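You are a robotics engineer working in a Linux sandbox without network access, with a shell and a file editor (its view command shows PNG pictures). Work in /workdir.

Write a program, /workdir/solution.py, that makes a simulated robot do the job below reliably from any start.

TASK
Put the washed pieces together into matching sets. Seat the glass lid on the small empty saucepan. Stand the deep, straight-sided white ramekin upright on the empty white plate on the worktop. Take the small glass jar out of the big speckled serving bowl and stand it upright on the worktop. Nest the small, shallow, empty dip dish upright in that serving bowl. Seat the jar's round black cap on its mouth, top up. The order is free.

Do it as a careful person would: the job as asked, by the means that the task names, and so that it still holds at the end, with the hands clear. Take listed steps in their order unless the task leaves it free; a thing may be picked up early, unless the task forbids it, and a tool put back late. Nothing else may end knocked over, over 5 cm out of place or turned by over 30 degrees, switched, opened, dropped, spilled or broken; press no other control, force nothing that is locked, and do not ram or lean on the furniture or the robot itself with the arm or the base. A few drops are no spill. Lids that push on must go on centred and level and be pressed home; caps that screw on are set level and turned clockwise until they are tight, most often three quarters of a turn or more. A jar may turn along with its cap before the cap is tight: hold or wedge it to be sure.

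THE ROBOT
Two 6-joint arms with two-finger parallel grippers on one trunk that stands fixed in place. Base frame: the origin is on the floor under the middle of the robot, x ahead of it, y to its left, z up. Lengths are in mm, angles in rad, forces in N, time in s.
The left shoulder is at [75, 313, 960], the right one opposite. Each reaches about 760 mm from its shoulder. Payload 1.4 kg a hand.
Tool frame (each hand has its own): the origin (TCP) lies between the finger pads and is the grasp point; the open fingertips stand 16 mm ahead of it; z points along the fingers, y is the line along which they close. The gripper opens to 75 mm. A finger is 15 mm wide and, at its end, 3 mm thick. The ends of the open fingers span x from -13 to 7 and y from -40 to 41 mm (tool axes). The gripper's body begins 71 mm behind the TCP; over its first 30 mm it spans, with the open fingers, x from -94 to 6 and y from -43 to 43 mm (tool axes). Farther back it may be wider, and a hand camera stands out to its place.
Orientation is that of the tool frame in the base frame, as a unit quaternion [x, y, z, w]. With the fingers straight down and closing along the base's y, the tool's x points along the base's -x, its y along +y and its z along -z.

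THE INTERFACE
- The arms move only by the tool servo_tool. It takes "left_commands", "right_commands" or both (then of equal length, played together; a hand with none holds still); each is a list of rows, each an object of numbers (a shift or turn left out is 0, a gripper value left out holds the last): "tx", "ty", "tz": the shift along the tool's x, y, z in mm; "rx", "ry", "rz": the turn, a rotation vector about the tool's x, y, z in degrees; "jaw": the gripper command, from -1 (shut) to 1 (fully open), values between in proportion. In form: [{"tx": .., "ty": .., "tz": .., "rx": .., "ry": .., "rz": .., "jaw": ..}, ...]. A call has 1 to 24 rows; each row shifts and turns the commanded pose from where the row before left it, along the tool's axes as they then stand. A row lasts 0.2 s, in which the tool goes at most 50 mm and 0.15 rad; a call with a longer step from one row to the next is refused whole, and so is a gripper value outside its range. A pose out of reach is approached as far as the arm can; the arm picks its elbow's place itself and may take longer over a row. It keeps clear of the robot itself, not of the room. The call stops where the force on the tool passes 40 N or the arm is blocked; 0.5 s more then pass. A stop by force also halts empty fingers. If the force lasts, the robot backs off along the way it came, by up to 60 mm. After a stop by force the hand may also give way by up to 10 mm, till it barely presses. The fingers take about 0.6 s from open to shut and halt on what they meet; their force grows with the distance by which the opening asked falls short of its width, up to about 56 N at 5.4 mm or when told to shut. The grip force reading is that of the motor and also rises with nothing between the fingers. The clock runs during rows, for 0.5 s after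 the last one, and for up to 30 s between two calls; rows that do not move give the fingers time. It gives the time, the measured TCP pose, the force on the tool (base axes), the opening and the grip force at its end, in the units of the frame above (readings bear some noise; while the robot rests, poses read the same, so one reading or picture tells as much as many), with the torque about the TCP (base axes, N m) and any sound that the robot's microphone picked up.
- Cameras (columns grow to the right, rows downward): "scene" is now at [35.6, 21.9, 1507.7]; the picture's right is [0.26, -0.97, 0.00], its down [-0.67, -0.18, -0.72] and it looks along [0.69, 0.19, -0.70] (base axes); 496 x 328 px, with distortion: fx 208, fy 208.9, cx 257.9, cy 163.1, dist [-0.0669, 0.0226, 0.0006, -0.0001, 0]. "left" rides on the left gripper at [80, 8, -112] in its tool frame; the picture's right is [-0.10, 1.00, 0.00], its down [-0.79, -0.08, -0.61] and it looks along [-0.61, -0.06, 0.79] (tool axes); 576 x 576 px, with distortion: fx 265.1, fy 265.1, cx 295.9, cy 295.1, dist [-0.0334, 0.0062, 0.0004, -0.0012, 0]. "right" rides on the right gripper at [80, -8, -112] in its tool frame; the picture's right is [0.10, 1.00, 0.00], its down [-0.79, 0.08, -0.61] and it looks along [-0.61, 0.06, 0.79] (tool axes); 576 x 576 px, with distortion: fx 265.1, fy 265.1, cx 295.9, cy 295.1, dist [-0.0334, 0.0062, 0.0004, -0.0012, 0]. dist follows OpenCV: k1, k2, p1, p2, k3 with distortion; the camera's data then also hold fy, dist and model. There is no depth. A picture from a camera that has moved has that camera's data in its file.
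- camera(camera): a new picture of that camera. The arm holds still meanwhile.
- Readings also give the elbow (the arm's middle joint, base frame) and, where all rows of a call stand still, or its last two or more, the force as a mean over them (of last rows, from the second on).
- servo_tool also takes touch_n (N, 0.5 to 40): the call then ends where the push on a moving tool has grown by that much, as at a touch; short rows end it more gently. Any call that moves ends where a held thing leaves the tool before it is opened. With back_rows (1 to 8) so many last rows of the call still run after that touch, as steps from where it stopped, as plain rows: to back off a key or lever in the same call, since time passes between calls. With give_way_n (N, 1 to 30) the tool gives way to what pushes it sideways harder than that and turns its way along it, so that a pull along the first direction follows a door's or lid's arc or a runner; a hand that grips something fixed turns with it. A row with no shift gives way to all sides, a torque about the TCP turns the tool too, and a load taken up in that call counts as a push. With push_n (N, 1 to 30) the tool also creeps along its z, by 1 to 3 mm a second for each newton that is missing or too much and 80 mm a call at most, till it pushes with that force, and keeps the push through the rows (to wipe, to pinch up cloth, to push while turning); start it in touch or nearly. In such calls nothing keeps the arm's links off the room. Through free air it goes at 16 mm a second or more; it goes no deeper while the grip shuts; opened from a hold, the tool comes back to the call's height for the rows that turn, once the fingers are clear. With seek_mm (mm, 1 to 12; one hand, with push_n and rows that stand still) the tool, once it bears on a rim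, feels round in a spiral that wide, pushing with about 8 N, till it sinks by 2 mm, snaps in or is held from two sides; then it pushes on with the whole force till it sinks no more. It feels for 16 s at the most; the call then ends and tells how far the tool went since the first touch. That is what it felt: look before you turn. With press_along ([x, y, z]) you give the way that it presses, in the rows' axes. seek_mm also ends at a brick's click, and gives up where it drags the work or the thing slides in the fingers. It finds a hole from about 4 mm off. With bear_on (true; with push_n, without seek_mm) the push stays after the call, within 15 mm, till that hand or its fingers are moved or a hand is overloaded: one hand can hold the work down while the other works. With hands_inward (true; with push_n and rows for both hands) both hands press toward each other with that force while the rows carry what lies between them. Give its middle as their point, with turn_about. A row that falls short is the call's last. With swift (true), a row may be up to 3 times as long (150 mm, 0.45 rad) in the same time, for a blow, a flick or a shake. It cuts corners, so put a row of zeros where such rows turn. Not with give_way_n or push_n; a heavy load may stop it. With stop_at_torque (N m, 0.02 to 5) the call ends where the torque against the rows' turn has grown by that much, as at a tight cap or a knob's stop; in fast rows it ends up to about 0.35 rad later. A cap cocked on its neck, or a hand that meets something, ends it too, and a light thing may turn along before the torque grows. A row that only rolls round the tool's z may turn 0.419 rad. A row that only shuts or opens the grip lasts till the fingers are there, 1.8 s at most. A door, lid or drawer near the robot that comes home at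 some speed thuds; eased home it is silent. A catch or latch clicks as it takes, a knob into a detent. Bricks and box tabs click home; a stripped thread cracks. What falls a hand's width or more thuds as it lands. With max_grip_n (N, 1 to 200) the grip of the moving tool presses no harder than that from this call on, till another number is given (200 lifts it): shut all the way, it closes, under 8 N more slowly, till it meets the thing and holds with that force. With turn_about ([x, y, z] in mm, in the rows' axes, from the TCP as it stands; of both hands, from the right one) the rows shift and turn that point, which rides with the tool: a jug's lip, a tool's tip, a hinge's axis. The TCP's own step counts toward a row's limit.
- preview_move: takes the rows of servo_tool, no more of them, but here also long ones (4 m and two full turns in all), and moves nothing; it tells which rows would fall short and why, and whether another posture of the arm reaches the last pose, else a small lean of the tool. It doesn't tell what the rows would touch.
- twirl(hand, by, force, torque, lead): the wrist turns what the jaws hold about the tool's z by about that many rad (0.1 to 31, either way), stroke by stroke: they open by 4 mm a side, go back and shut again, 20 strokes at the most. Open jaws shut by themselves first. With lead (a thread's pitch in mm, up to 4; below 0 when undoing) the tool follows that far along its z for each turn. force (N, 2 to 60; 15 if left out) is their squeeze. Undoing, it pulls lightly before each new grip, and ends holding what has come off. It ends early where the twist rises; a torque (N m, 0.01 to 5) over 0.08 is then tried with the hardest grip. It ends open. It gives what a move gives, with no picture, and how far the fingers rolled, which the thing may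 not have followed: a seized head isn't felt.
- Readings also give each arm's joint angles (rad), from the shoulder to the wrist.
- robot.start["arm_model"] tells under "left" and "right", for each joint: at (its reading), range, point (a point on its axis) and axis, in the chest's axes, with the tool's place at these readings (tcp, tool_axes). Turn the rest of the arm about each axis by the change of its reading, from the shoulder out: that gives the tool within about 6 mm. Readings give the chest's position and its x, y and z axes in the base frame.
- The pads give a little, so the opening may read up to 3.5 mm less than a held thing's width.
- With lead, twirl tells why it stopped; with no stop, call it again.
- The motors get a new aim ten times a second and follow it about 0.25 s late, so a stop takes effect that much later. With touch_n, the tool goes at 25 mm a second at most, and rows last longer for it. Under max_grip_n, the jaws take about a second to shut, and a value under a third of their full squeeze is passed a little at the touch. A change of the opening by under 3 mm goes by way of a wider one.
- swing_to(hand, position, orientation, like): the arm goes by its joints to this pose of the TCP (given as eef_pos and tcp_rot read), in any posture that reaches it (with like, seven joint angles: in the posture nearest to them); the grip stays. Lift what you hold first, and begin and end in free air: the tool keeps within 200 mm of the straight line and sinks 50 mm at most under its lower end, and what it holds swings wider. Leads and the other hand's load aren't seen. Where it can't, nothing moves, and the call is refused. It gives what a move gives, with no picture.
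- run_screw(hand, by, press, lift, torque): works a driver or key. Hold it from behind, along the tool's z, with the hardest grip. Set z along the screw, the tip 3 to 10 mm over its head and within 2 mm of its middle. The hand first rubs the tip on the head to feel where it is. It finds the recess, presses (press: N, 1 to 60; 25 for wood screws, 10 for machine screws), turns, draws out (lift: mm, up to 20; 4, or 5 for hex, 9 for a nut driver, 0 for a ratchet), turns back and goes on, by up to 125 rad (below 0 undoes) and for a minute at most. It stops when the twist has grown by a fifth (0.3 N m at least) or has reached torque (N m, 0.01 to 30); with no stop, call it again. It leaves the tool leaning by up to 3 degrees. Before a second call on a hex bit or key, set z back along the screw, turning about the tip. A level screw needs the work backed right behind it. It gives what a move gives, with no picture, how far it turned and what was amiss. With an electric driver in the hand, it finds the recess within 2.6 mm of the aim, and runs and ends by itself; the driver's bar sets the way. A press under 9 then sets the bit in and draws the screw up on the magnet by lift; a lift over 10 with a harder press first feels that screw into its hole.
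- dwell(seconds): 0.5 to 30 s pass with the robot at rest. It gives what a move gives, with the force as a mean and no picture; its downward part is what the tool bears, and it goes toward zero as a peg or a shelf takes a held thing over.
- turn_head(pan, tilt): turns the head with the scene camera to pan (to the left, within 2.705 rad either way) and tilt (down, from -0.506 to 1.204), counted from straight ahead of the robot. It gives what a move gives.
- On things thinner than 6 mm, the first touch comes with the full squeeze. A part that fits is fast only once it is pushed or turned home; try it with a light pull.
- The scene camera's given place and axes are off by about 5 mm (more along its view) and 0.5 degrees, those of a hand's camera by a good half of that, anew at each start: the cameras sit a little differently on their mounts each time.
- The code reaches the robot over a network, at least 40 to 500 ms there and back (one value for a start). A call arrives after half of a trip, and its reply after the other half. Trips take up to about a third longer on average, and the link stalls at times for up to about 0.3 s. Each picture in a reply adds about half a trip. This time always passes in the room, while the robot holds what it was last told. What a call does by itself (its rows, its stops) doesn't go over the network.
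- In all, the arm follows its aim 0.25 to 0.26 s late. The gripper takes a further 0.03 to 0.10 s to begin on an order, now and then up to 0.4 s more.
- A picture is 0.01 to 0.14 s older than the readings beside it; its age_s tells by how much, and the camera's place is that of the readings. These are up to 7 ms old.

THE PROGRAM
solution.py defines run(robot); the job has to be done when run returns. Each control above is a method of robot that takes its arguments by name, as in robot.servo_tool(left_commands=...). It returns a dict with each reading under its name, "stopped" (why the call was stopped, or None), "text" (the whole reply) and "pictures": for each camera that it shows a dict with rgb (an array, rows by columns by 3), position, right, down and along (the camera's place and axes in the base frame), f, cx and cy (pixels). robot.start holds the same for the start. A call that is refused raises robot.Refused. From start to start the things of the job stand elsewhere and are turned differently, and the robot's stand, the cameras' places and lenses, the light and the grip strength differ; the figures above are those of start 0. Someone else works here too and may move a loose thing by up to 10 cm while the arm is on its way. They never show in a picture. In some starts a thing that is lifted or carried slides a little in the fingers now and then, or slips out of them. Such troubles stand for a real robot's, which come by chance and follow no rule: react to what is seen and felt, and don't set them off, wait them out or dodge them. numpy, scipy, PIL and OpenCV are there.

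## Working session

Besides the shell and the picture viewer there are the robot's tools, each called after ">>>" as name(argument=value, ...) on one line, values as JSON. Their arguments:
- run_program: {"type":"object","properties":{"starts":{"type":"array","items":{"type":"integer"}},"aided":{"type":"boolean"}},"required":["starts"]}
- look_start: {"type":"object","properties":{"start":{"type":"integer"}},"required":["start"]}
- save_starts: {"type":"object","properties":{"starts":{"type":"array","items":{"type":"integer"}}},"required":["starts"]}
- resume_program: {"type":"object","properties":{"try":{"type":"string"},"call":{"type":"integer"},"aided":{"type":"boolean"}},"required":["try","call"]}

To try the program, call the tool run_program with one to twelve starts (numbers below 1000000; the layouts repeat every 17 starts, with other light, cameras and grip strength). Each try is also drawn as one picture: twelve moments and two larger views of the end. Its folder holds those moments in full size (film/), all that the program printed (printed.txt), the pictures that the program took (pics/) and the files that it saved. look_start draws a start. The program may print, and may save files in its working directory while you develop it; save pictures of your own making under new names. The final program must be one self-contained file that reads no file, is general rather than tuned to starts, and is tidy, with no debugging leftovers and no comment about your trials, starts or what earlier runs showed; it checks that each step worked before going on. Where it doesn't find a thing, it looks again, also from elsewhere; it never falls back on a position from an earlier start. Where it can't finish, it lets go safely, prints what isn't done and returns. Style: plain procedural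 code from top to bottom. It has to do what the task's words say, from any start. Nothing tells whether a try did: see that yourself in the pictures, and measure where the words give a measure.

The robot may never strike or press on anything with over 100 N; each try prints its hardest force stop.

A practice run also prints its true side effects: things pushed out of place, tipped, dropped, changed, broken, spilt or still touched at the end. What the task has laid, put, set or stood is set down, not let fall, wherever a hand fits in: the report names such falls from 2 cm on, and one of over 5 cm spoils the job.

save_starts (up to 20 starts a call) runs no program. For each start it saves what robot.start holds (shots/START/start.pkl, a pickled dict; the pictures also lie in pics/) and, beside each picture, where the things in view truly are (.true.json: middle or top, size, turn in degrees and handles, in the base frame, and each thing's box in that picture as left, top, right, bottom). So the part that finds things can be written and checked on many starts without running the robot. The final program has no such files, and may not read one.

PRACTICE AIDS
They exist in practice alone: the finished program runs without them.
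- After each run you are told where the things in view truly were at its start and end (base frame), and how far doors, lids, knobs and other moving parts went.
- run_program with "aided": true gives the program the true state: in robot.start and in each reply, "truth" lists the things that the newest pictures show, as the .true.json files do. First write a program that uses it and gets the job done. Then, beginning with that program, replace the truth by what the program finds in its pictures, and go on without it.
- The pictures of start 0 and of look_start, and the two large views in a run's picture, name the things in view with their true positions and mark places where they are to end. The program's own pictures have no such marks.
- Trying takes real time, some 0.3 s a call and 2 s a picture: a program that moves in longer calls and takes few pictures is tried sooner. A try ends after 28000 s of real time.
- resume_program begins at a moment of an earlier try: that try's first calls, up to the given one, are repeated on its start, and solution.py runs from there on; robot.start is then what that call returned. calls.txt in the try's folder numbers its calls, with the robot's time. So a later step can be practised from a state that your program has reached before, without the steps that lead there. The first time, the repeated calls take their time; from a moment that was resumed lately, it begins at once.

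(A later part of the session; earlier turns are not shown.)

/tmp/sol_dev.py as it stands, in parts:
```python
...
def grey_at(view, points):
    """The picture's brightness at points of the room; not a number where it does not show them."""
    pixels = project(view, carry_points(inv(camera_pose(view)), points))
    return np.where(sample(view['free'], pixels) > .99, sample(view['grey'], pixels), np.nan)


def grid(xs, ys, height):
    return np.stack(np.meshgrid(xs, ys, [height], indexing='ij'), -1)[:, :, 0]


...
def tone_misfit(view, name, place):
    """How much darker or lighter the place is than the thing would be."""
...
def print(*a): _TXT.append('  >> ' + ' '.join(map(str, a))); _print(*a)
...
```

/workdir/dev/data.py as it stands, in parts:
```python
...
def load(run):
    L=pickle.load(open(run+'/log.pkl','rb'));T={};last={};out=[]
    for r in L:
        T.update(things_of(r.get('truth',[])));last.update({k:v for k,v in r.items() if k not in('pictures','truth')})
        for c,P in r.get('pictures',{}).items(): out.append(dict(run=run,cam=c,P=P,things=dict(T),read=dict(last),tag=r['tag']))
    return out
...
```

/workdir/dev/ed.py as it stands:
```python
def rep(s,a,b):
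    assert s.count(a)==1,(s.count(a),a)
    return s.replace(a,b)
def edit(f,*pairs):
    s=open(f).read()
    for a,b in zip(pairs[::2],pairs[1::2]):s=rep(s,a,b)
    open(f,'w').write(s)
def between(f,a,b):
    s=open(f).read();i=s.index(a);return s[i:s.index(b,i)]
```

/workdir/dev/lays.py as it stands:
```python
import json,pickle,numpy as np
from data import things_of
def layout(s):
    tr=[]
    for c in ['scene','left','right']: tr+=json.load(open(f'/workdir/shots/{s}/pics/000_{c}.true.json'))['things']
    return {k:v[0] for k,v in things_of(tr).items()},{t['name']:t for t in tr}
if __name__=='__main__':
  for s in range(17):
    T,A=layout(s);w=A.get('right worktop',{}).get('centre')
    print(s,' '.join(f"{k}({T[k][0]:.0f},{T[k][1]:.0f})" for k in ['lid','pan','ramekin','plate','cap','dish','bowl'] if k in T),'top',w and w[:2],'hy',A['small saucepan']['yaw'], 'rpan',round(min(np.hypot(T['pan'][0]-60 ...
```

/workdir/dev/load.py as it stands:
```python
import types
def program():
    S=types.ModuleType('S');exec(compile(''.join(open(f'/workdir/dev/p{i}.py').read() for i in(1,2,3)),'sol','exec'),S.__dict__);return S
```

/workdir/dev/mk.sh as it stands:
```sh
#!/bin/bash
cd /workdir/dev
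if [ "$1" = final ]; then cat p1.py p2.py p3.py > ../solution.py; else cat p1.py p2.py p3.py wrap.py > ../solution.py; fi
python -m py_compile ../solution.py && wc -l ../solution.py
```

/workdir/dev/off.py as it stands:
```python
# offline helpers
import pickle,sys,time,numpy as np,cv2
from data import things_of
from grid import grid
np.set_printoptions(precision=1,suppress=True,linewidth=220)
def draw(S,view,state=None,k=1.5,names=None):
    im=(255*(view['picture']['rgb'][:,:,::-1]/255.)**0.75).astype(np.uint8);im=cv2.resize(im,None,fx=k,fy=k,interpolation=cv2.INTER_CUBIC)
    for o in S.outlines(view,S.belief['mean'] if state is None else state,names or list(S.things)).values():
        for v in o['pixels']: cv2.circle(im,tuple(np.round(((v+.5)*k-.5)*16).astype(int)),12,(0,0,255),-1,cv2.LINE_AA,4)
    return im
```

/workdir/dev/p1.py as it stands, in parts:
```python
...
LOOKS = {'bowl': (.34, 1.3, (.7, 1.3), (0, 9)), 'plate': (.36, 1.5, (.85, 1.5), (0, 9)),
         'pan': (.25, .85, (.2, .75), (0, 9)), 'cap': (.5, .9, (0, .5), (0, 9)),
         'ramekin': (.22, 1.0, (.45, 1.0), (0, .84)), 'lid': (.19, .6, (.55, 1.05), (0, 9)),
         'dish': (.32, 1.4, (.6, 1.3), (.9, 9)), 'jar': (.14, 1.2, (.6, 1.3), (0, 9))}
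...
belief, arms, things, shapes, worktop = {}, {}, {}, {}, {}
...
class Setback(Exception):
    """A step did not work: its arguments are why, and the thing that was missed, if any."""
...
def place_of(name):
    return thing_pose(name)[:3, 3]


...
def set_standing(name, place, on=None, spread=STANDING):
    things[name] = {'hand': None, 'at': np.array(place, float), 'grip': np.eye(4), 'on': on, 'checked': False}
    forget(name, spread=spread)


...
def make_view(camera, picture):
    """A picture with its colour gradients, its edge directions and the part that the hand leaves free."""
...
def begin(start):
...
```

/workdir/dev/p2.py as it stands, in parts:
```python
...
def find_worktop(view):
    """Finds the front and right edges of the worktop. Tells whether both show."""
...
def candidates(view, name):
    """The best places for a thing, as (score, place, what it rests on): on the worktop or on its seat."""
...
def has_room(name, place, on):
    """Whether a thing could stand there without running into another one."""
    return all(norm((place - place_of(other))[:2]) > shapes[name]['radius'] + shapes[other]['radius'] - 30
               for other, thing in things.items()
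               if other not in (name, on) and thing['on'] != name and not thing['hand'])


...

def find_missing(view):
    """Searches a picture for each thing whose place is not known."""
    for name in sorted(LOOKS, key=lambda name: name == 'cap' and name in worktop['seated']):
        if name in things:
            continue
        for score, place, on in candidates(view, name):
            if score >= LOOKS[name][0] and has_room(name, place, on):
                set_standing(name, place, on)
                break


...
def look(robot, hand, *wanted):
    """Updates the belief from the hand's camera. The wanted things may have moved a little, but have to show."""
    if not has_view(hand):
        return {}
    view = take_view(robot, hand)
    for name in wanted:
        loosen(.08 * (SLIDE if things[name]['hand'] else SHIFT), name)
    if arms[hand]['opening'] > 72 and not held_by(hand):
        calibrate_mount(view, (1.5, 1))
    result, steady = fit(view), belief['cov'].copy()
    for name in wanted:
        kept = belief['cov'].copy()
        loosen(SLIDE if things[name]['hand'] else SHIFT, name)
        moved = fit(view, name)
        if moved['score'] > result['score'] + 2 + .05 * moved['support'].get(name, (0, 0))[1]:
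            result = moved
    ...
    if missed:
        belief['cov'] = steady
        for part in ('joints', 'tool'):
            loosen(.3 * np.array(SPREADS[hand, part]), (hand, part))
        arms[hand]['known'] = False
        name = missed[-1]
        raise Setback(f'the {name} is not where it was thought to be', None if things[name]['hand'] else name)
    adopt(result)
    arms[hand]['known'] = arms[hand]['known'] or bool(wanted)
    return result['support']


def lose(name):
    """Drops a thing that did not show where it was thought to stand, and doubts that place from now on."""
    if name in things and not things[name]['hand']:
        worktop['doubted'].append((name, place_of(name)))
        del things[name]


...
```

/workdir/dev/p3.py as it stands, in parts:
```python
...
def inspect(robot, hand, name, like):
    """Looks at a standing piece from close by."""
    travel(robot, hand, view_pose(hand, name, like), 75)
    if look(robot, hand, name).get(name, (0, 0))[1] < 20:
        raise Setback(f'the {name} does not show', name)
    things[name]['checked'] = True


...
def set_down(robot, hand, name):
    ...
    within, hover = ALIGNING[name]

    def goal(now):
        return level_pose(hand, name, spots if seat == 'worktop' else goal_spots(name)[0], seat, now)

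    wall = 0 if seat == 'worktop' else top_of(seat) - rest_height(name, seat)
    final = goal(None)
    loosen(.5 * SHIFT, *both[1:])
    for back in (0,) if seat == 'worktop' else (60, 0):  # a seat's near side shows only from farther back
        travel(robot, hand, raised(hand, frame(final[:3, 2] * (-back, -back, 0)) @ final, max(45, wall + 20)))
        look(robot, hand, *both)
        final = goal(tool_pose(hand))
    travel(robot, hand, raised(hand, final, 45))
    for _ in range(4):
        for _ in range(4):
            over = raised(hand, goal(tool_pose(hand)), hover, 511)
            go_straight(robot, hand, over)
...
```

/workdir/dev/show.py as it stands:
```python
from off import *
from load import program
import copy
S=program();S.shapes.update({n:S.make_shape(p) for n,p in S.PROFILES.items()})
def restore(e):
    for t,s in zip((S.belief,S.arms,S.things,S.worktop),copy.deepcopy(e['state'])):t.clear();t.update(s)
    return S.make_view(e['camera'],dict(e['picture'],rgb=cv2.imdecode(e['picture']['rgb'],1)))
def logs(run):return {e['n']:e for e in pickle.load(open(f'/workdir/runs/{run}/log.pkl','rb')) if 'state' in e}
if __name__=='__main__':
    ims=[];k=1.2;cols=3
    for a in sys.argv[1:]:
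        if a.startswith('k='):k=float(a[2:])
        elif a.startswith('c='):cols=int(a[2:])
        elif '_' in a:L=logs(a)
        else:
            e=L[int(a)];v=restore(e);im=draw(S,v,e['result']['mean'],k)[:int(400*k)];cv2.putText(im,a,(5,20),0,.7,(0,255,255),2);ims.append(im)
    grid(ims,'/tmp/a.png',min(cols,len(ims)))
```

View /tmp/a.png

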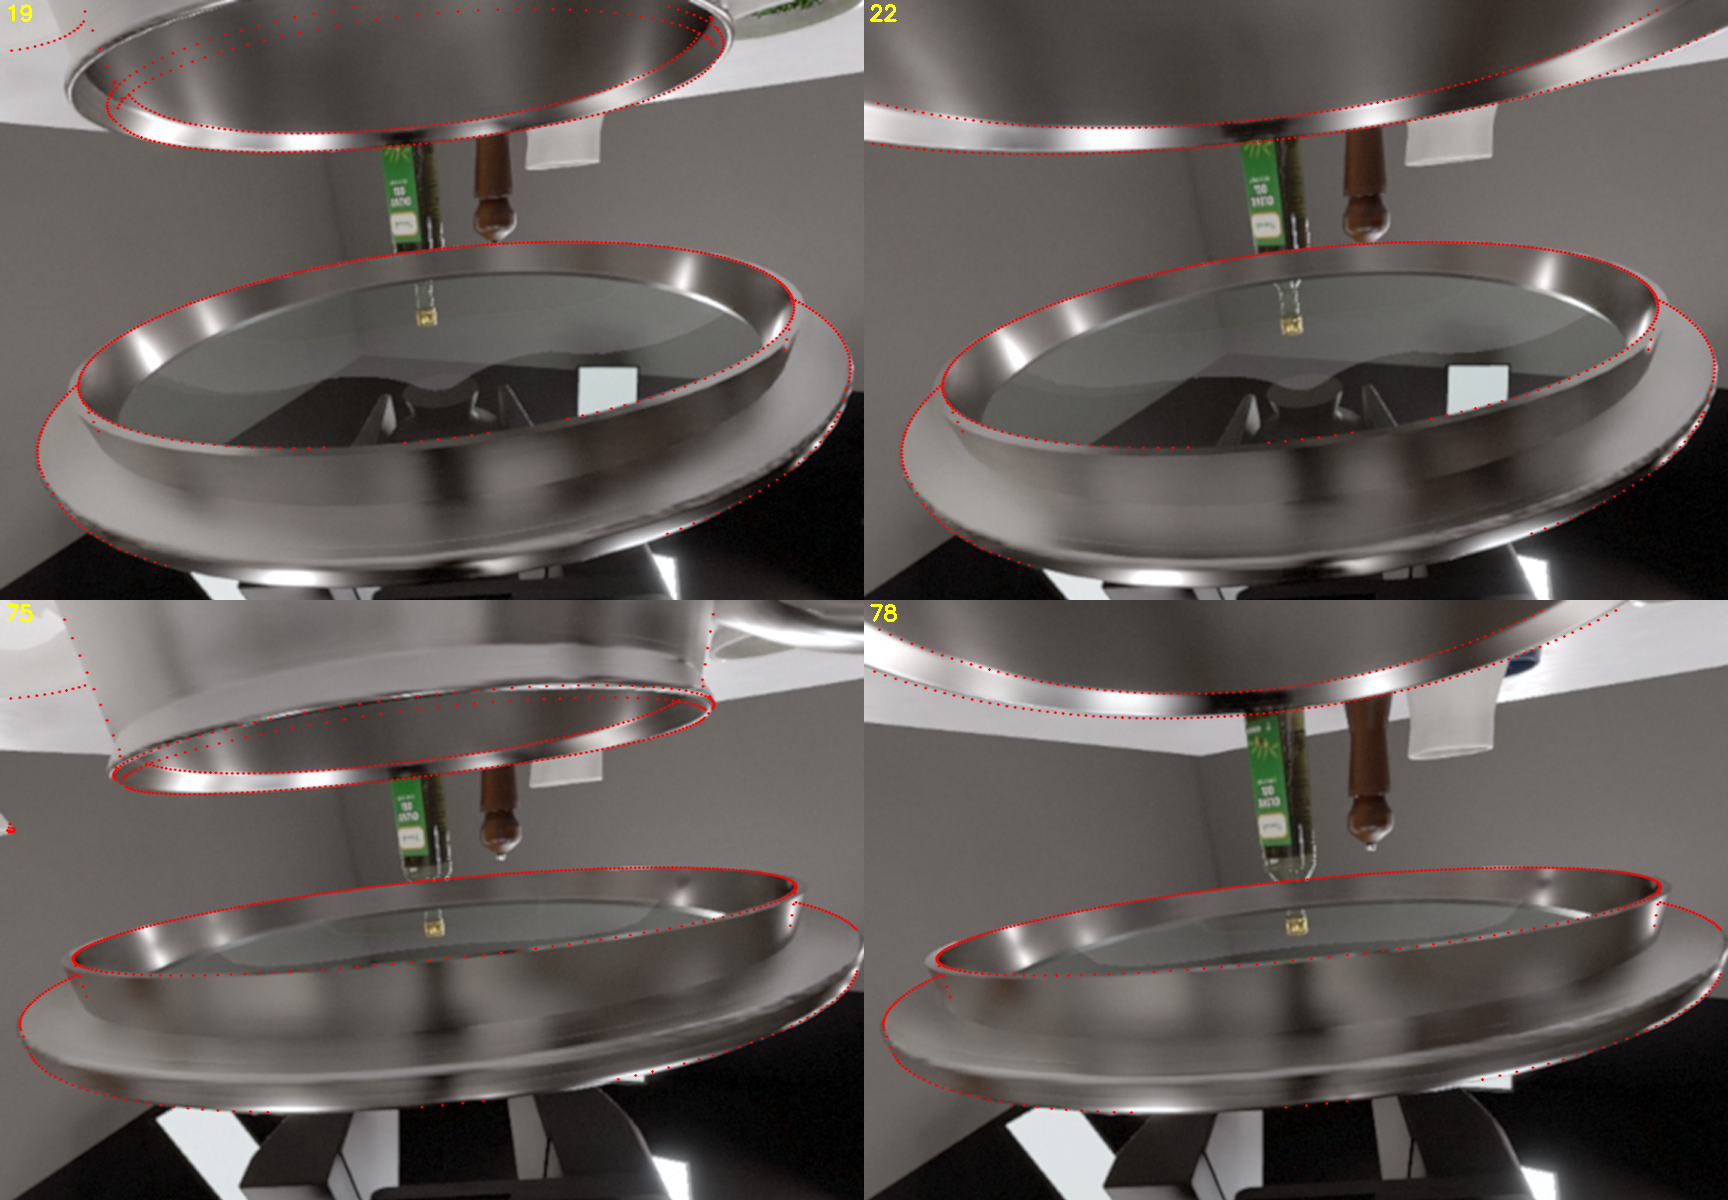

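```bash
cd /workdir/dev; export OMP_NUM_THREADS=1; cp p1.py p1.bak; cp p2.py p2.bak; cp p3.py p3.bak; python - <<'E'
from ed import *
edit('p2.py','''def find_missing(view):
    """Searches a picture for each thing whose place is not known."""
    for name in sorted(LOOKS, key=lambda name: name == 'cap' and name in worktop['seated']):
        if name in things:
            continue
        for score, place, on in candidates(view, name):
            if score >= LOOKS[name][0] and has_room(name, place, on):
                set_standing(name, place, on)
                break
''','''def match_in_turn(view, names):
    """Gives each thing in turn the best place that those before it have left, as (score, name, place, seat)."""
    matches = []
    for name in names:
        for score, place, on in candidates(view, name):
            if score >= LOOKS[name][0] and has_room(name, place, on):
                set_standing(name, place, on)
                matches.append((score, name, place, on))
                break
    for match in matches:
        del things[match[1]]
    return matches


def find_missing(view):
    """Searches a picture for each thing whose place is not known."""
    names = sorted(LOOKS, key=lambda name: name == 'cap' and name in worktop['seated'])
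    orders = [[name for name in names if name not in things]]
    if {'lid', 'pan'} <= set(orders[0]):  # the rim of one can pass for that of the other
        orders.append([{'lid': 'pan', 'pan': 'lid'}.get(name, name) for name in orders[0]])
    readings = [match_in_turn(view, order) for order in orders]
    for _, name, place, on in max(readings, key=lambda matches: sum(match[0] for match in matches)):
        set_standing(name, place, on)
''','''def lose(name):
    """Drops a thing that did not show where it was thought to stand, and doubts that place from now on."""
    if name in things and not things[name]['hand']:
        worktop['doubted'].append((name, place_of(name)))
        del things[name]
''','''def lose(name):
    """Drops a thing that did not show where it was thought to stand, with its seat, and doubts their places."""
    while name in things and not things[name]['hand']:
        worktop['doubted'].append((name, place_of(name)))
        name = things.pop(name)['on']
''')
edit('p3.py','else (60, 0):','else (100, 0):')
E
./mk.sh; grep -n "\['on'\]" p2.py p3.py; cat t12.py | head -30
```

```text
1523 ../solution.py
p2.py:108:               if other not in (name, on) and thing['on'] != name and not thing['hand'])
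p2.py:157:        for name in set(things) - set(kept) - {things[name]['on'] for name in kept}:
p2.py:207:        name = things.pop(name)['on']
p3.py:32:            if not thing['hand'] and name not in without and thing['on'] not in without}
p3.py:330:    return max(place_of(one)[2] + shapes[one]['height'] for one in things if name in (one, things[one]['on']))
p3.py:341:    top[2] = max(top_of(one) for one in (name, things[name]['on']) if one in things) + 45
p3.py:425:    before, seat = thing_pose(name), things[name]['on']
p3.py:431:    for rider in [one for one in things if things[one]['on'] == name]:
p3.py:608:    pose, on = thing_pose(step), things[step]['on']
p3.py:626:    if step == 'dish' and 'jar' in things and things['jar']['on'] or step == 'cap' and not is_done('jar'):
# recovery of a perturbed prior: python t12.py held|stand|arm part
from show import *
import collections,os
mode,part=sys.argv[1],int(sys.argv[2])
for a in sys.argv[3:]:exec(open(a).read(),S.__dict__)
rng=np.random.default_rng(part);res=collections.defaultdict(list);t0=time.time();cnt=0
for run in (['016_start10','015_start8'],['016_start0','016_start6'])[part]:
    for n,e in logs(run).items():
        w=e['wanted'];r0=e['result']
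        if not w or e['camera']=='scene' or min(r0['support'].get(k,(0,0))[0] for k in w)<.58:continue
        name=w[0] if mode!='stand' else w[-1]
        if bool(e['state'][2][name]['hand'])!=(mode=='held'):continue
        if mode!='held' and n%2:continue
        v=restore(e);S.belief['mean']=r0['mean'].copy();S.belief['cov']=r0['cov'].copy()
        ref=S.fine_fit(v,S.belief,r0['mean'],list(S.things),S.slopes(v,list(S.things)),(1.5,.9));P0=S.seen_pose(v,name,ref['mean']);h=e['camera']
        for k in range(2):
            S.belief['mean']=ref['mean'].copy();S.belief['cov']=r0['cov'].copy();S.forget((h,'flex'),.8)
            if mode=='held':S.belief['mean'][S.SLOT[name]]+=np.array([3,.5,3,.02,.1,.02])*rng.standard_normal(6)*(.4,1)[k];S.loosen(S.SLIDE,name)
            elif mode=='stand':S.belief['mean'][S.SLOT[name]]+=S.SHIFT*rng.standard_normal(6)*(.6,1.3)[k];S.loosen(S.SHIFT,name)
            else:
                for p in('joints','tool'):
                    sp=np.array(S.SPREADS[h,p])*(.4,1)[k];S.belief['mean'][S.SLOT[h,p]]+=sp*rng.standard_normal(6);S.loosen(sp,(h,p))
            r=S.fit(v,name if mode!='arm' else None);d=np.linalg.inv(P0)@S.seen_pose(v,name,r['mean']);cnt+=1
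            ok=np.linalg.norm(d[:3,3])<3 and d[2,2]>np.cos(.04)
            if not ok:
                g=S.fine_fit(v,S.belief,ref['mean'],list(S.things),S.slopes(v,list(S.things)),(1.5,.9));d2=np.linalg.inv(P0)@S.seen_pose(v,name,g['mean'])
                good=np.linalg.norm(d2[:3,3])<3 and d2[2,2]>np.cos(.04)
                why='weak' if not good else 'search' if g['score']>r['score']+1 else 'score'
                if os.environ.get('V'):print(run[-2:],n,name,why,f"{r['score']-g['score']:.0f} {np.linalg.norm(d[:3,3]):.1f}mm {np.degrees(np.arccos(min(1,d[2,2]))):.1f}d",np.round(r['support'].get(name,(0,0)),2),np.round(g['support'][name],2))
            res[name].append('ok' if ok else why)
```

>>> save_starts(starts=[2000,2001,2002,2003,2004,2005,2006,2007,2008,2009,2010,2011,2012,2013,2014,2015,2016,2017,2018,2019])

```text
shots/2000: start.pkl, pics/000_scene.true.json, pics/000_right.true.json, pics/000_left.true.json
shots/2001: start.pkl, pics/000_scene.true.json, pics/000_right.true.json, pics/000_left.true.json
shots/2002: start.pkl, pics/000_scene.true.json, pics/000_right.true.json, pics/000_left.true.json
shots/2003: start.pkl, pics/000_scene.true.json, pics/000_right.true.json, pics/000_left.true.json
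shots/2004: start.pkl, pics/000_scene.true.json, pics/000_right.true.json, pics/000_left.true.json
shots/2005: start.pkl, pics/000_scene.true.json, pics/000_right.true.json, pics/000_left.true.json
shots/2006: start.pkl, pics/000_scene.true.json, pics/000_right.true.json, pics/000_left.true.json
shots/2007: start.pkl, pics/000_scene.true.json, pics/000_right.true.json, pics/000_left.true.json
shots/2008: start.pkl, pics/000_scene.true.json, pics/000_right.true.json, pics/000_left.true.json
shots/2009: start.pkl, pics/000_scene.true.json, pics/000_right.true.json, pics/000_left.true.json
shots/2010: start.pkl, pics/000_scene.true.json, pics/000_right.true.json, pics/000_left.true.json
shots/2011: start.pkl, pics/000_scene.true.json, pics/000_right.true.json, pics/000_left.true.json
shots/2012: start.pkl, pics/000_scene.true.json, pics/000_right.true.json, pics/000_left.true.json
shots/2013: start.pkl, pics/000_scene.true.json, pics/000_right.true.json, pics/000_left.true.json
shots/2014: start.pkl, pics/000_scene.true.json, pics/000_right.true.json, pics/000_left.true.json
shots/2015: start.pkl, pics/000_scene.true.json, pics/000_right.true.json, pics/000_left.true.json
shots/2016: start.pkl, pics/000_scene.true.json, pics/000_right.true.json, pics/000_left.true.json
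shots/2017: start.pkl, pics/000_scene.true.json, pics/000_right.true.json, pics/000_left.true.json
shots/2018: start.pkl, pics/000_scene.true.json, pics/000_right.true.json, pics/000_left.true.json
shots/2019: start.pkl, pics/000_scene.true.json, pics/000_right.true.json, pics/000_left.true.json
```

>>> save_starts(starts=[2020,2021,2022,2023,2024,2025,2026,2027,2028,2029,2030,2031,2032,2033,2034,2035,2036,2037,2038,2039])

```text
shots/2020: start.pkl, pics/000_scene.true.json, pics/000_right.true.json, pics/000_left.true.json
shots/2021: start.pkl, pics/000_scene.true.json, pics/000_right.true.json, pics/000_left.true.json
shots/2022: start.pkl, pics/000_scene.true.json, pics/000_right.true.json, pics/000_left.true.json
shots/2023: start.pkl, pics/000_scene.true.json, pics/000_right.true.json, pics/000_left.true.json
shots/2024: start.pkl, pics/000_scene.true.json, pics/000_right.true.json, pics/000_left.true.json
shots/2025: start.pkl, pics/000_scene.true.json, pics/000_right.true.json, pics/000_left.true.json
shots/2026: start.pkl, pics/000_scene.true.json, pics/000_right.true.json, pics/000_left.true.json
shots/2027: start.pkl, pics/000_scene.true.json, pics/000_right.true.json, pics/000_left.true.json
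shots/2028: start.pkl, pics/000_scene.true.json, pics/000_right.true.json, pics/000_left.true.json
shots/2029: start.pkl, pics/000_scene.true.json, pics/000_right.true.json, pics/000_left.true.json
shots/2030: start.pkl, pics/000_scene.true.json, pics/000_right.true.json, pics/000_left.true.json
shots/2031: start.pkl, pics/000_scene.true.json, pics/000_right.true.json, pics/000_left.true.json
shots/2032: start.pkl, pics/000_scene.true.json, pics/000_right.true.json, pics/000_left.true.json
shots/2033: start.pkl, pics/000_scene.true.json, pics/000_right.true.json, pics/000_left.true.json
shots/2034: start.pkl, pics/000_scene.true.json, pics/000_right.true.json, pics/000_left.true.json
shots/2035: start.pkl, pics/000_scene.true.json, pics/000_right.true.json, pics/000_left.true.json
shots/2036: start.pkl, pics/000_scene.true.json, pics/000_right.true.json, pics/000_left.true.json
shots/2037: start.pkl, pics/000_scene.true.json, pics/000_right.true.json, pics/000_left.true.json
shots/2038: start.pkl, pics/000_scene.true.json, pics/000_right.true.json, pics/000_left.true.json
shots/2039: start.pkl, pics/000_scene.true.json, pics/000_right.true.json, pics/000_left.true.json
```

>>> save_starts(starts=[2040,2041,2042,2043,2044,2045,2046,2047,2048,2049,2050,2051,2052,2053,2054,2055,2056,2057,2058,2059])

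```text
shots/2040: start.pkl, pics/000_scene.true.json, pics/000_right.true.json, pics/000_left.true.json
shots/2041: start.pkl, pics/000_scene.true.json, pics/000_right.true.json, pics/000_left.true.json
shots/2042: start.pkl, pics/000_scene.true.json, pics/000_right.true.json, pics/000_left.true.json
shots/2043: start.pkl, pics/000_scene.true.json, pics/000_right.true.json, pics/000_left.true.json
shots/2044: start.pkl, pics/000_scene.true.json, pics/000_right.true.json, pics/000_left.true.json
shots/2045: start.pkl, pics/000_scene.true.json, pics/000_right.true.json, pics/000_left.true.json
shots/2046: start.pkl, pics/000_scene.true.json, pics/000_right.true.json, pics/000_left.true.json
shots/2047: start.pkl, pics/000_scene.true.json, pics/000_right.true.json, pics/000_left.true.json
shots/2048: start.pkl, pics/000_scene.true.json, pics/000_right.true.json, pics/000_left.true.json
shots/2049: start.pkl, pics/000_scene.true.json, pics/000_right.true.json, pics/000_left.true.json
shots/2050: start.pkl, pics/000_scene.true.json, pics/000_right.true.json, pics/000_left.true.json
shots/2051: start.pkl, pics/000_scene.true.json, pics/000_right.true.json, pics/000_left.true.json
shots/2052: start.pkl, pics/000_scene.true.json, pics/000_right.true.json, pics/000_left.true.json
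shots/2053: start.pkl, pics/000_scene.true.json, pics/000_right.true.json, pics/000_left.true.json
shots/2054: start.pkl, pics/000_scene.true.json, pics/000_right.true.json, pics/000_left.true.json
shots/2055: start.pkl, pics/000_scene.true.json, pics/000_right.true.json, pics/000_left.true.json
shots/2056: start.pkl, pics/000_scene.true.json, pics/000_right.true.json, pics/000_left.true.json
shots/2057: start.pkl, pics/000_scene.true.json, pics/000_right.true.json, pics/000_left.true.json
shots/2058: start.pkl, pics/000_scene.true.json, pics/000_right.true.json, pics/000_left.true.json
shots/2059: start.pkl, pics/000_scene.true.json, pics/000_right.true.json, pics/000_left.true.json
```

```bash
cd /workdir/dev; export OMP_NUM_THREADS=1; python - <<'E'
from ed import *
edit('p2.py','''    """Drops a thing that did not show where it was thought to stand, with its seat, and doubts their places."""
    while name in things and not things[name]['hand']:
        worktop['doubted'].append((name, place_of(name)))
        name = things.pop(name)['on']
''','''    """Drops a thing that did not show where it was thought to stand, and doubts that place from now on."""
    if name in things and not things[name]['hand']:
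        worktop['doubted'].append((name, place_of(name)))
        seat = things.pop(name)['on']
        if seat in things and not things[seat]['checked']:
            lose(seat)
''','''    arms[hand]['known'] = arms[hand]['known'] or bool(wanted)
''','''    for name in wanted:
        arms[hand]['known'] = things[name]['checked'] = True
''')
edit('p3.py','''        raise Setback(f'the {name} does not show', name)
    things[name]['checked'] = True
''','''        raise Setback(f'the {name} does not show', name)
''')
E
./mk.sh; cat > t17.py <<'E'
# whole finder on start pictures and on first surveys
from show import *
from lays import layout
import glob,os
part=int(sys.argv[1]);mit=S.match_in_turn;tot=[]
def m(v,n):
    r=mit(v,n);tot.append(sum(x[0] for x in r));return r
S.match_in_turn=m
jobs=[('s',s) for s in sorted(map(int,os.listdir('../shots')))]+[('r',os.path.basename(os.path.dirname(f))) for f in sorted(glob.glob('../runs/02[0356789]_*/log.pkl')+glob.glob('../runs/03*/log.pkl'))]
n=0
for kind,s in jobs[part::2]:
    if kind=='s':
        d=pickle.load(open(f'../shots/{s}/start.pkl','rb'));S.begin(d);T=layout(s%17)[0];v=S.make_view('scene',d['pictures']['scene'])
    else:
        L=logs(s);e=L[min(L)];v=restore(e);S.things.clear();T=layout(int(s.split('start')[1])%17)[0]
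    if not S.find_worktop(v):print(s,'no worktop');continue
    tot.clear();S.find_missing(v);n+=1
    bad=[k+('' if k not in S.things else f'@{S.place_of(k)[0]:.0f},{S.place_of(k)[1]:.0f}') for k in S.PROFILES if k not in S.things or np.linalg.norm((S.place_of(k)-T[k])[:2])>30 or (S.things[k]['on'] is not None)!=(k=='jar')]
    if bad or abs(tot[0]-tot[-1])>.03 and kind=='r':print(s,bad,np.round(tot,2),flush=True)
print(n)
E
time (python t17.py 0 > /tmp/o0 & python t17.py 1 > /tmp/o1; wait); cat /tmp/o0 /tmp/o1 | tr '\n' ';'
```

```text
1525 ../solution.py
4 ['dish'] [3.4 3.4];10 ['dish'] [3.2 3.2];14 ['dish@371,411'] [3.5 3.5];1013 ['dish'] [3.4 3.4];1017 ['dish'] [3.3 3.3];1021 ['dish'] [3.4 3.4];1023 ['dish'] [3.3 3.3];1027 ['dish'] [3.5 3.5];1033 ['dish'] [3.1 3.1];2007 ['dish'] [3.4 3.4];2009 ['dish'] [3.2 3.2];2011 no worktop;2013 ['dish'] [3.4 3.4];2015 no worktop;2019 ['dish'] [2.9 2.9];2021 ['pan', 'lid'] [3.2 1.9];2027 ['dish@370,446'] [3.7 3.7];2033 ['dish', 'jar@711,-438'] [3.2 3.2];2041 ['dish'] [3.2 3.2];2043 ['dish'] [3.4 3.4];2045 ['pan', 'lid@570,172'] [3.5 3.5];2047 ['dish'] [3.3 3.3];2053 ['dish@382,437'] [3.7 3.7];63;1 ['dish@382,428'] [3.7 3.7];3 ['dish'] [3.3 3.3];5 ['lid'] [3.2 3.2];7 ['dish'] [3.2 3.2];13 ['dish'] [3.4 3.4];1000 ['dish@375,408'] [3.7 3.7];1004 ['dish'] [3.1 3.1];1006 ['dish'] [3.6 3.6];1010 ['dish'] [3.2 3.2];1016 ['dish'] [3.5 3.5];1024 ['dish'] [3.4 3.4];1030 no worktop;2002 ['dish'] [3.5 3.5];2004 ['lid'] [3.4 3.2];2016 no worktop;2020 ['dish'] [3.3 3.3];2024 ['dish'] [3.5 3.5];2026 ['dish'] [3.3 3.3];2028 no worktop;2030 ['dish'] [3.3 3.3];2036 ['dish@390,429'] [3.6 3.6];2050 ['dish'] [3.3 3.3];2054 ['dish@376,427'] [3.7 3.7];2058 ['dish'] [3.4 3.4];025_start34 [] [3.3 3.3];025_start61 ['jar@712,-432'] [3.9 3.9];62;
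real	3m34.599s
user	6m58.360s
sys	0m1.958s
```

```bash
cd /workdir/dev; export OMP_NUM_THREADS=1; python - <<'E'
from show import *
ims=[]
for s in (2045,2021,2033,2011,2015,2028):
    d=pickle.load(open(f'../shots/{s}/start.pkl','rb'));S.begin(d);v=S.make_view('scene',d['pictures']['scene'])
    if S.find_worktop(v): S.find_missing(v)
    im=draw(S,v,S.belief['mean'],1.15);cv2.putText(im,str(s),(5,20),0,.7,(0,255,255),2);ims.append(im)
grid(ims,'/tmp/a.png',3)
E
```

```text
(no output)
```

View /tmp/a.png

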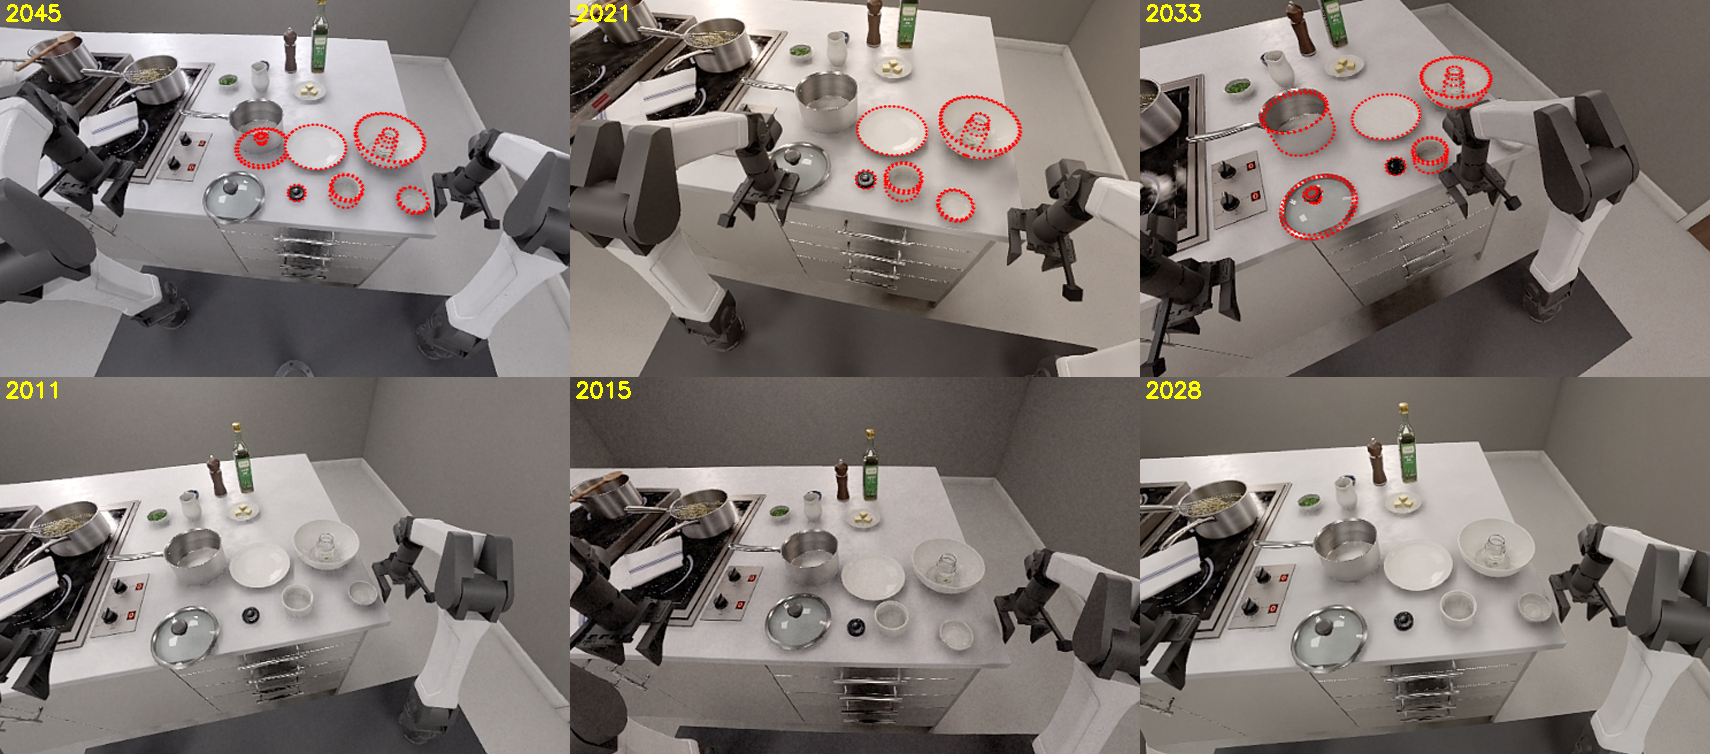

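```bash
cd /workdir/dev; export OMP_NUM_THREADS=1; cat > t18.py <<'E'
from show import *
from lays import layout
import os
rows=[]
for s in sorted(map(int,os.listdir('../shots'))):
    d=pickle.load(open(f'../shots/{s}/start.pkl','rb'));T=layout(s%17)[0]
    S.begin(d);v=S.make_view('scene',d['pictures']['scene']);F,R=T['bowl'][0]-275,T['bowl'][1]-120
    xs, ys = np.arange(180, 600, 2.), np.arange(-760, -60, 2.)
    out=[]
    for a,g,t in ((xs,S.grey_at(v,S.grid(xs,np.arange(-240,240,4.),900)),F),(ys,S.grey_at(v,S.grid(F+np.arange(10,700,4.),ys,900)).T,R)):
        st=np.median(np.nan_to_num(np.log((g[6:]+5)/(g[:-6]+5))),axis=1);c=a[3:-3];near=abs(c-t)<16
        out+=[st[near].max(),c[near][st[near].argmax()]-t,st[c>t+20].max(),abs(st[c>t+20]).max()]
    ok=S.find_worktop(v)
    rows.append([s,*out,S.worktop['front']-F if ok else np.nan,S.worktop['right']-R if ok else np.nan])
rows=np.array(rows);np.set_printoptions(precision=3,suppress=True,linewidth=160)
print(np.nanpercentile(rows[:,1:],[0,3,10,50,90,100],axis=0))
print(rows[np.isnan(rows[:,-1])|(abs(rows[:,-2:]).max(1)>14)])
E
python t18.py; python - <<'E'
from show import *
from lays import layout
for s in (2045,2021,2004,5):
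    d=pickle.load(open(f'../shots/{s}/start.pkl','rb'));S.begin(d);v=S.make_view('scene',d['pictures']['scene']);S.find_worktop(v);T=layout(s%17)[0]
    for n in ('bowl','plate'):
        c=S.candidates(v,n)[0];S.set_standing(n,c[1])
    for n in ('pan','lid'):
        print(s,n,T[n][:2].round(),[(round(float(s),2),p[:2].round().tolist(),round(float(S.tone_misfit(v,n,p)),2)) for s,p,on in S.candidates(v,n)[:4]])
E
```

```text
[[   0.165  -15.       0.005    0.022    0.008  -15.       0.008    0.008  -15.    -307.   ]
 [   0.177  -15.       0.008    0.029    0.022  -15.       0.008    0.009   -9.    -209.   ]
 [   0.212   -9.       0.011    0.036    0.084  -13.       0.01     0.01    -6.     -15.   ]
 [   0.289    1.       0.023    0.075    0.207   -3.       0.015    0.017    1.      -3.   ]
 [   0.358    7.       0.035    0.11     0.32     7.       0.029    0.031    7.       7.   ]
 [   0.482   11.       0.068    0.179    0.39    15.       0.132    0.132   13.      15.   ]]
[[   5.       0.273    1.       0.012    0.067    0.085  -11.       0.011    0.013    1.    -293.   ]
 [  10.       0.297    1.       0.035    0.035    0.011  -15.       0.051    0.051    1.    -209.   ]
 [1000.       0.186  -15.       0.037    0.037    0.222   -9.       0.019    0.019  -15.     -13.   ]
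 [1008.       0.326    9.       0.005    0.075    0.144  -15.       0.02     0.02     9.     -15.   ]
 [1010.       0.276    7.       0.019    0.05     0.28   -15.       0.017    0.017    7.     -15.   ]
 [1013.       0.29     5.       0.04     0.04     0.025   -3.       0.029    0.029    5.    -183.   ]
 [1020.       0.289   -7.       0.028    0.092    0.307   15.       0.132    0.132   -7.      15.   ]
 [1027.       0.212    3.       0.016    0.052    0.249  -15.       0.011    0.011    3.     -15.   ]
 [1028.       0.348   -1.       0.026    0.063    0.053  -15.       0.021    0.022   -1.     -21.   ]
 [1030.       0.275    5.       0.033    0.036    0.029  -11.       0.043    0.043      nan      nan]
 [2003.       0.198    5.       0.041    0.041    0.288  -15.       0.015    0.015    5.     -15.   ]
 [2011.       0.371    1.       0.01     0.075    0.084    7.       0.012    0.012      nan      nan]
 [2015.       0.376   -1.       0.016    0.111    0.074   -1.       0.024    0.024      nan      nan]
 [2016.       0.356   11.       0.032    0.032    0.022  -15.       0.051    0.051      nan      nan]
 [2019.       0.336    5.       0.019    0.09     0.204  -15.       0.019    0.03     5.     -15.   ]
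 [2021.       0.368   -1.       0.005    0.101    0.083   -3.       0.013    0.013   -1.    -307.   ]
 [2028.       0.349    3.       0.012    0.077    0.052    1.       0.014    0.014      nan      nan]
 [2033.       0.342   11.       0.031    0.031    0.022  -11.       0.034    0.034   11.    -209.   ]
 [2034.       0.225    1.       0.033    0.058    0.116   13.       0.031    0.031    1.      15.   ]
 [2039.       0.323   -3.       0.018    0.102    0.14   -15.       0.009    0.009   -3.     -19.   ]
 [2042.       0.298   -1.       0.024    0.118    0.1    -15.       0.013    0.014   -1.     -25.   ]
 [2045.       0.399    3.       0.008    0.074    0.021  -13.       0.011    0.011    3.    -295.   ]
 [2050.       0.349   -3.       0.03     0.034    0.008   15.       0.023    0.023   -3.    -165.   ]]
2045 pan [625. 192.] [(0.23, [525.0, 154.0], 0.0), (0.18, [626.0, 179.0], 0.0), (0.05, [346.0, -126.0], 0.18), (0.03, [780.0, 28.0], 0.19)]
2045 lid [371. 218.] [(0.2, [570.0, 172.0], 0.02), (0.1, [388.0, -70.0], 0.11), (0.07, [378.0, 39.0], 0.19), (-0.03, [378.0, -94.0], 0.23)]
2021 pan [675. 242.] [(0.17, [574.0, 210.0], 0.0), (0.1, [372.0, 32.0], 0.11), (0.04, [414.0, -18.0], 0.08), (-0.03, [546.0, -150.0], 0.21)]
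2021 lid [453. 273.] [(0.21, [438.0, 24.0], 0.0), (0.15, [536.0, -455.0], 0.0), (0.09, [438.0, -21.0], 0.06), (0.0, [641.0, 189.0], 0.16)]
2004 pan [675. 242.] [(0.39, [680.0, 242.0], 0.0), (0.09, [390.0, 234.0], 0.09), (0.03, [838.0, 406.0], 0.11), (0.03, [379.0, 21.0], 0.16)]
2004 lid [453. 273.] [(0.21, [788.0, 266.0], 0.0), (0.18, [438.0, 262.0], 0.01), (0.17, [782.0, 301.0], 0.0), (0.11, [442.0, 18.0], 0.07)]
5 pan [625. 192.] [(0.26, [624.0, 181.0], 0.0), (0.19, [526.0, 167.0], 0.0), (0.16, [372.0, -522.0], 0.0), (0.04, [324.0, 178.0], 0.16)]
5 lid [371. 218.] [(0.12, [512.0, -589.0], 0.02), (0.12, [380.0, 34.0], 0.12), (0.08, [390.0, -74.0], 0.1), (0.02, [394.0, 181.0], 0.13)]
```

```bash
cd /workdir/dev; export OMP_NUM_THREADS=1; cat > t19.py <<'E'
from show import *
from lays import layout
import os,glob
P=[];ims=[]
jobs=[('s',s) for s in sorted(map(int,os.listdir('../shots')))]+[('r',os.path.basename(os.path.dirname(f))) for f in sorted(glob.glob('../runs/02[035]_*/log.pkl'))]
for kind,s in jobs:
    if kind=='s':
        d=pickle.load(open(f'../shots/{s}/start.pkl','rb'));S.begin(d);T=layout(s%17)[0];v=S.make_view('scene',d['pictures']['scene'])
    else:
        L=logs(s);e=L[min(L)];v=restore(e);S.things.clear();T=layout(int(s.split('start')[1])%17)[0]
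    F,R=T['bowl'][0]-275,T['bowl'][1]-120
    g=S.grey_at(v,S.grid(F+np.arange(0,900,3.),R+np.arange(-100,1200,3.),900))
    P.append((s,g))
    if s in (2045,2016,'025_start34','025_start61'): ims.append(np.nan_to_num(g)[::-1,::-1].astype(np.uint8))
pickle.dump(P,open('/tmp/P.pkl','wb'))
cv2.imwrite('/tmp/a.png',cv2.resize(np.vstack([np.hstack(ims[:2]),np.hstack(ims[2:])]),None,fx=1.5,fy=1.5))
E
python t19.py
```

```text
(no output)
```

View /tmp/a.png

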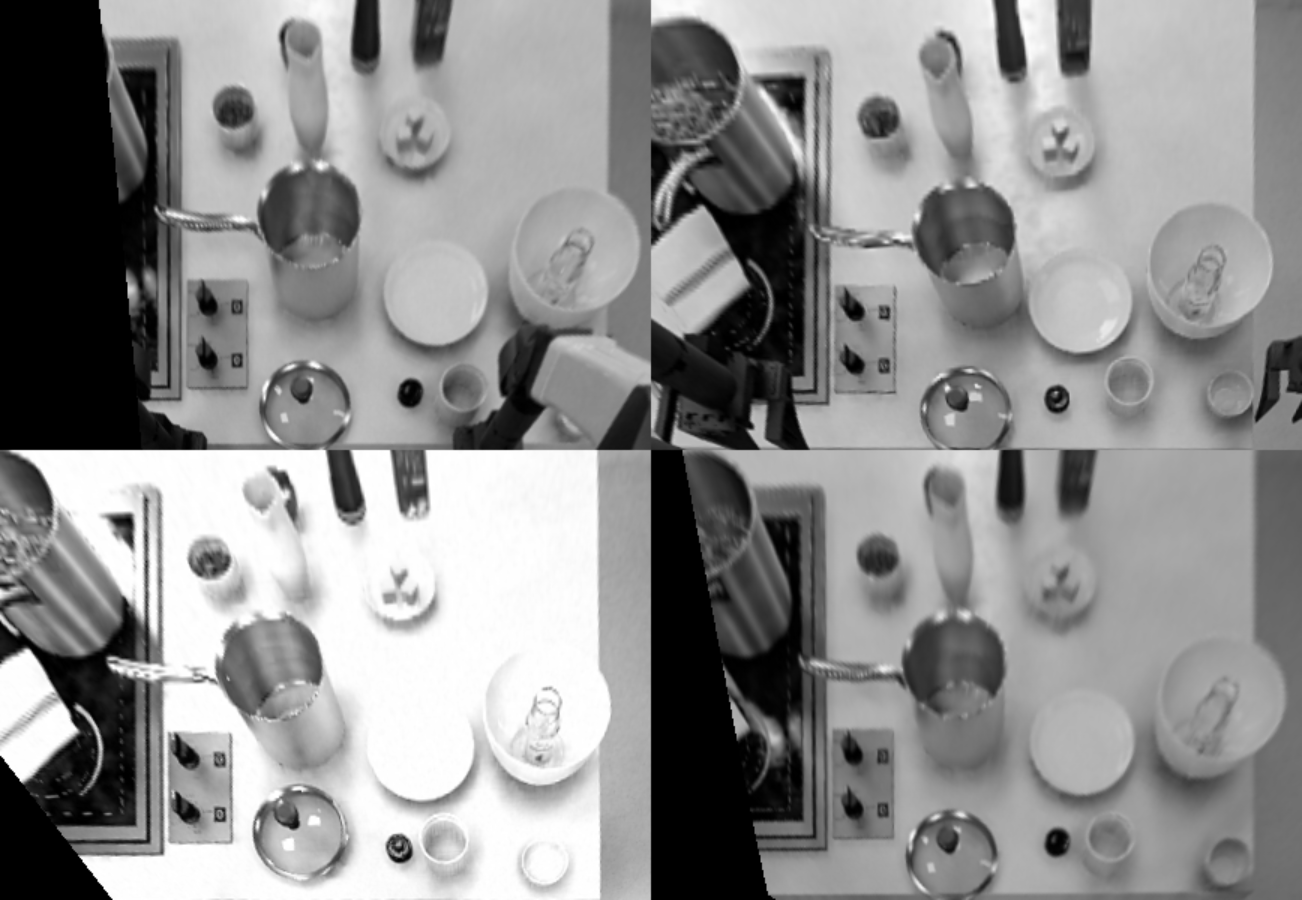

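```bash
cd /workdir/dev; export OMP_NUM_THREADS=1; python - <<'E'
import pickle,numpy as np,warnings
warnings.simplefilter('ignore')
P=pickle.load(open('/tmp/P.pkl','rb'));ys=np.arange(-100,1200,3.)
np.set_printoptions(precision=2,suppress=True,linewidth=170)
M=np.array([np.percentile(np.nan_to_num(g[30:250]),50,axis=0) for s,g in P]);M/=M.max(1)[:,None]
for y in (300,500,550,600,750,800,830,850,860,870,880,890,900,910,920,930,950,970): print(y,np.percentile(M[:,np.searchsorted(ys,y)],[0,3,50,97,100]))
print('inner min',np.percentile(M[:,(ys>60)&(ys<820)].min(1),[0,3,50]))
for thr in (.35,.4,.45,.5):
    h=np.array([ys[m.argmax()+np.argmax(m[m.argmax():]<thr)] for m in M]);print(thr,np.percentile(h,[0,3,25,50,75,97,100]),[(P[i][0],h[i]) for i in np.flatnonzero(abs(h-np.median(h))>40)])
E
```

```text
300 [0.87 0.89 0.93 0.96 1.  ]
500 [0.6  0.62 0.74 0.94 0.97]
550 [0.53 0.56 0.66 0.75 0.84]
600 [0.49 0.55 0.65 0.73 0.77]
750 [0.61 0.67 0.76 0.88 0.91]
800 [0.81 0.91 0.99 1.   1.  ]
830 [0.45 0.57 0.94 0.99 1.  ]
850 [0.4  0.43 0.59 0.93 1.  ]
860 [0.11 0.2  0.58 0.77 1.  ]
870 [0.11 0.2  0.5  0.71 0.88]
880 [0.14 0.18 0.51 0.68 0.73]
890 [0.02 0.06 0.5  0.65 0.68]
900 [0.03 0.04 0.14 0.65 0.69]
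910 [0.03 0.04 0.08 0.52 0.67]
920 [0.02 0.04 0.1  0.26 0.55]
930 [0.03 0.03 0.1  0.26 0.31]
950 [0.01 0.04 0.17 0.43 0.5 ]
970 [0.   0.12 0.33 0.45 0.48]
inner min [0.49 0.52 0.58]
0.35 [ 842.    856.61  866.    875.    887.   1157.39 1187.  ] [(10, np.float64(1175.0)), (12, np.float64(1187.0)), (1032, np.float64(1160.0)), (1033, np.float64(920.0)), (2019, np.float64(920.0)), (2021, np.float64(923.0)), (2031, np.float64(1178.0)), (2036, np.float64(1154.0)), (2053, np.float64(1157.0)), ('020_start10', np.float64(1133.0)), ('025_start25', np.float64(1133.0)), ('025_start44', np.float64(1139.0))]
0.4 [ 842.    850.22  863.    872.    883.25 1161.95 1196.  ] [(10, np.float64(1175.0)), (12, np.float64(1187.0)), (1032, np.float64(1160.0)), (1033, np.float64(920.0)), (2031, np.float64(1178.0)), (2036, np.float64(1154.0)), (2053, np.float64(1157.0)), ('020_start10', np.float64(1133.0)), ('025_start25', np.float64(1196.0)), ('025_start44', np.float64(1139.0))]
0.45 [ 833.    838.61  854.    869.    878.   1175.39 1199.  ] [(10, np.float64(1175.0)), (12, np.float64(1187.0)), (1032, np.float64(1160.0)), (1033, np.float64(917.0)), (2031, np.float64(1178.0)), (2036, np.float64(1154.0)), (2053, np.float64(1157.0)), ('020_start10', np.float64(1199.0)), ('025_start25', np.float64(1196.0)), ('025_start44', np.float64(1139.0))]
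0.5 [ 830.    835.61  848.    854.    869.   1179.17 1196.  ] [(10, np.float64(1196.0)), (12, np.float64(1187.0)), (1032, np.float64(1160.0)), (1033, np.float64(917.0)), (2013, np.float64(908.0)), (2031, np.float64(1178.0)), (2036, np.float64(1154.0)), (2053, np.float64(1157.0)), (2058, np.float64(902.0)), ('020_start10', np.float64(1196.0)), ('025_start25', np.float64(1190.0)), ('025_start44', np.float64(1139.0))]
```

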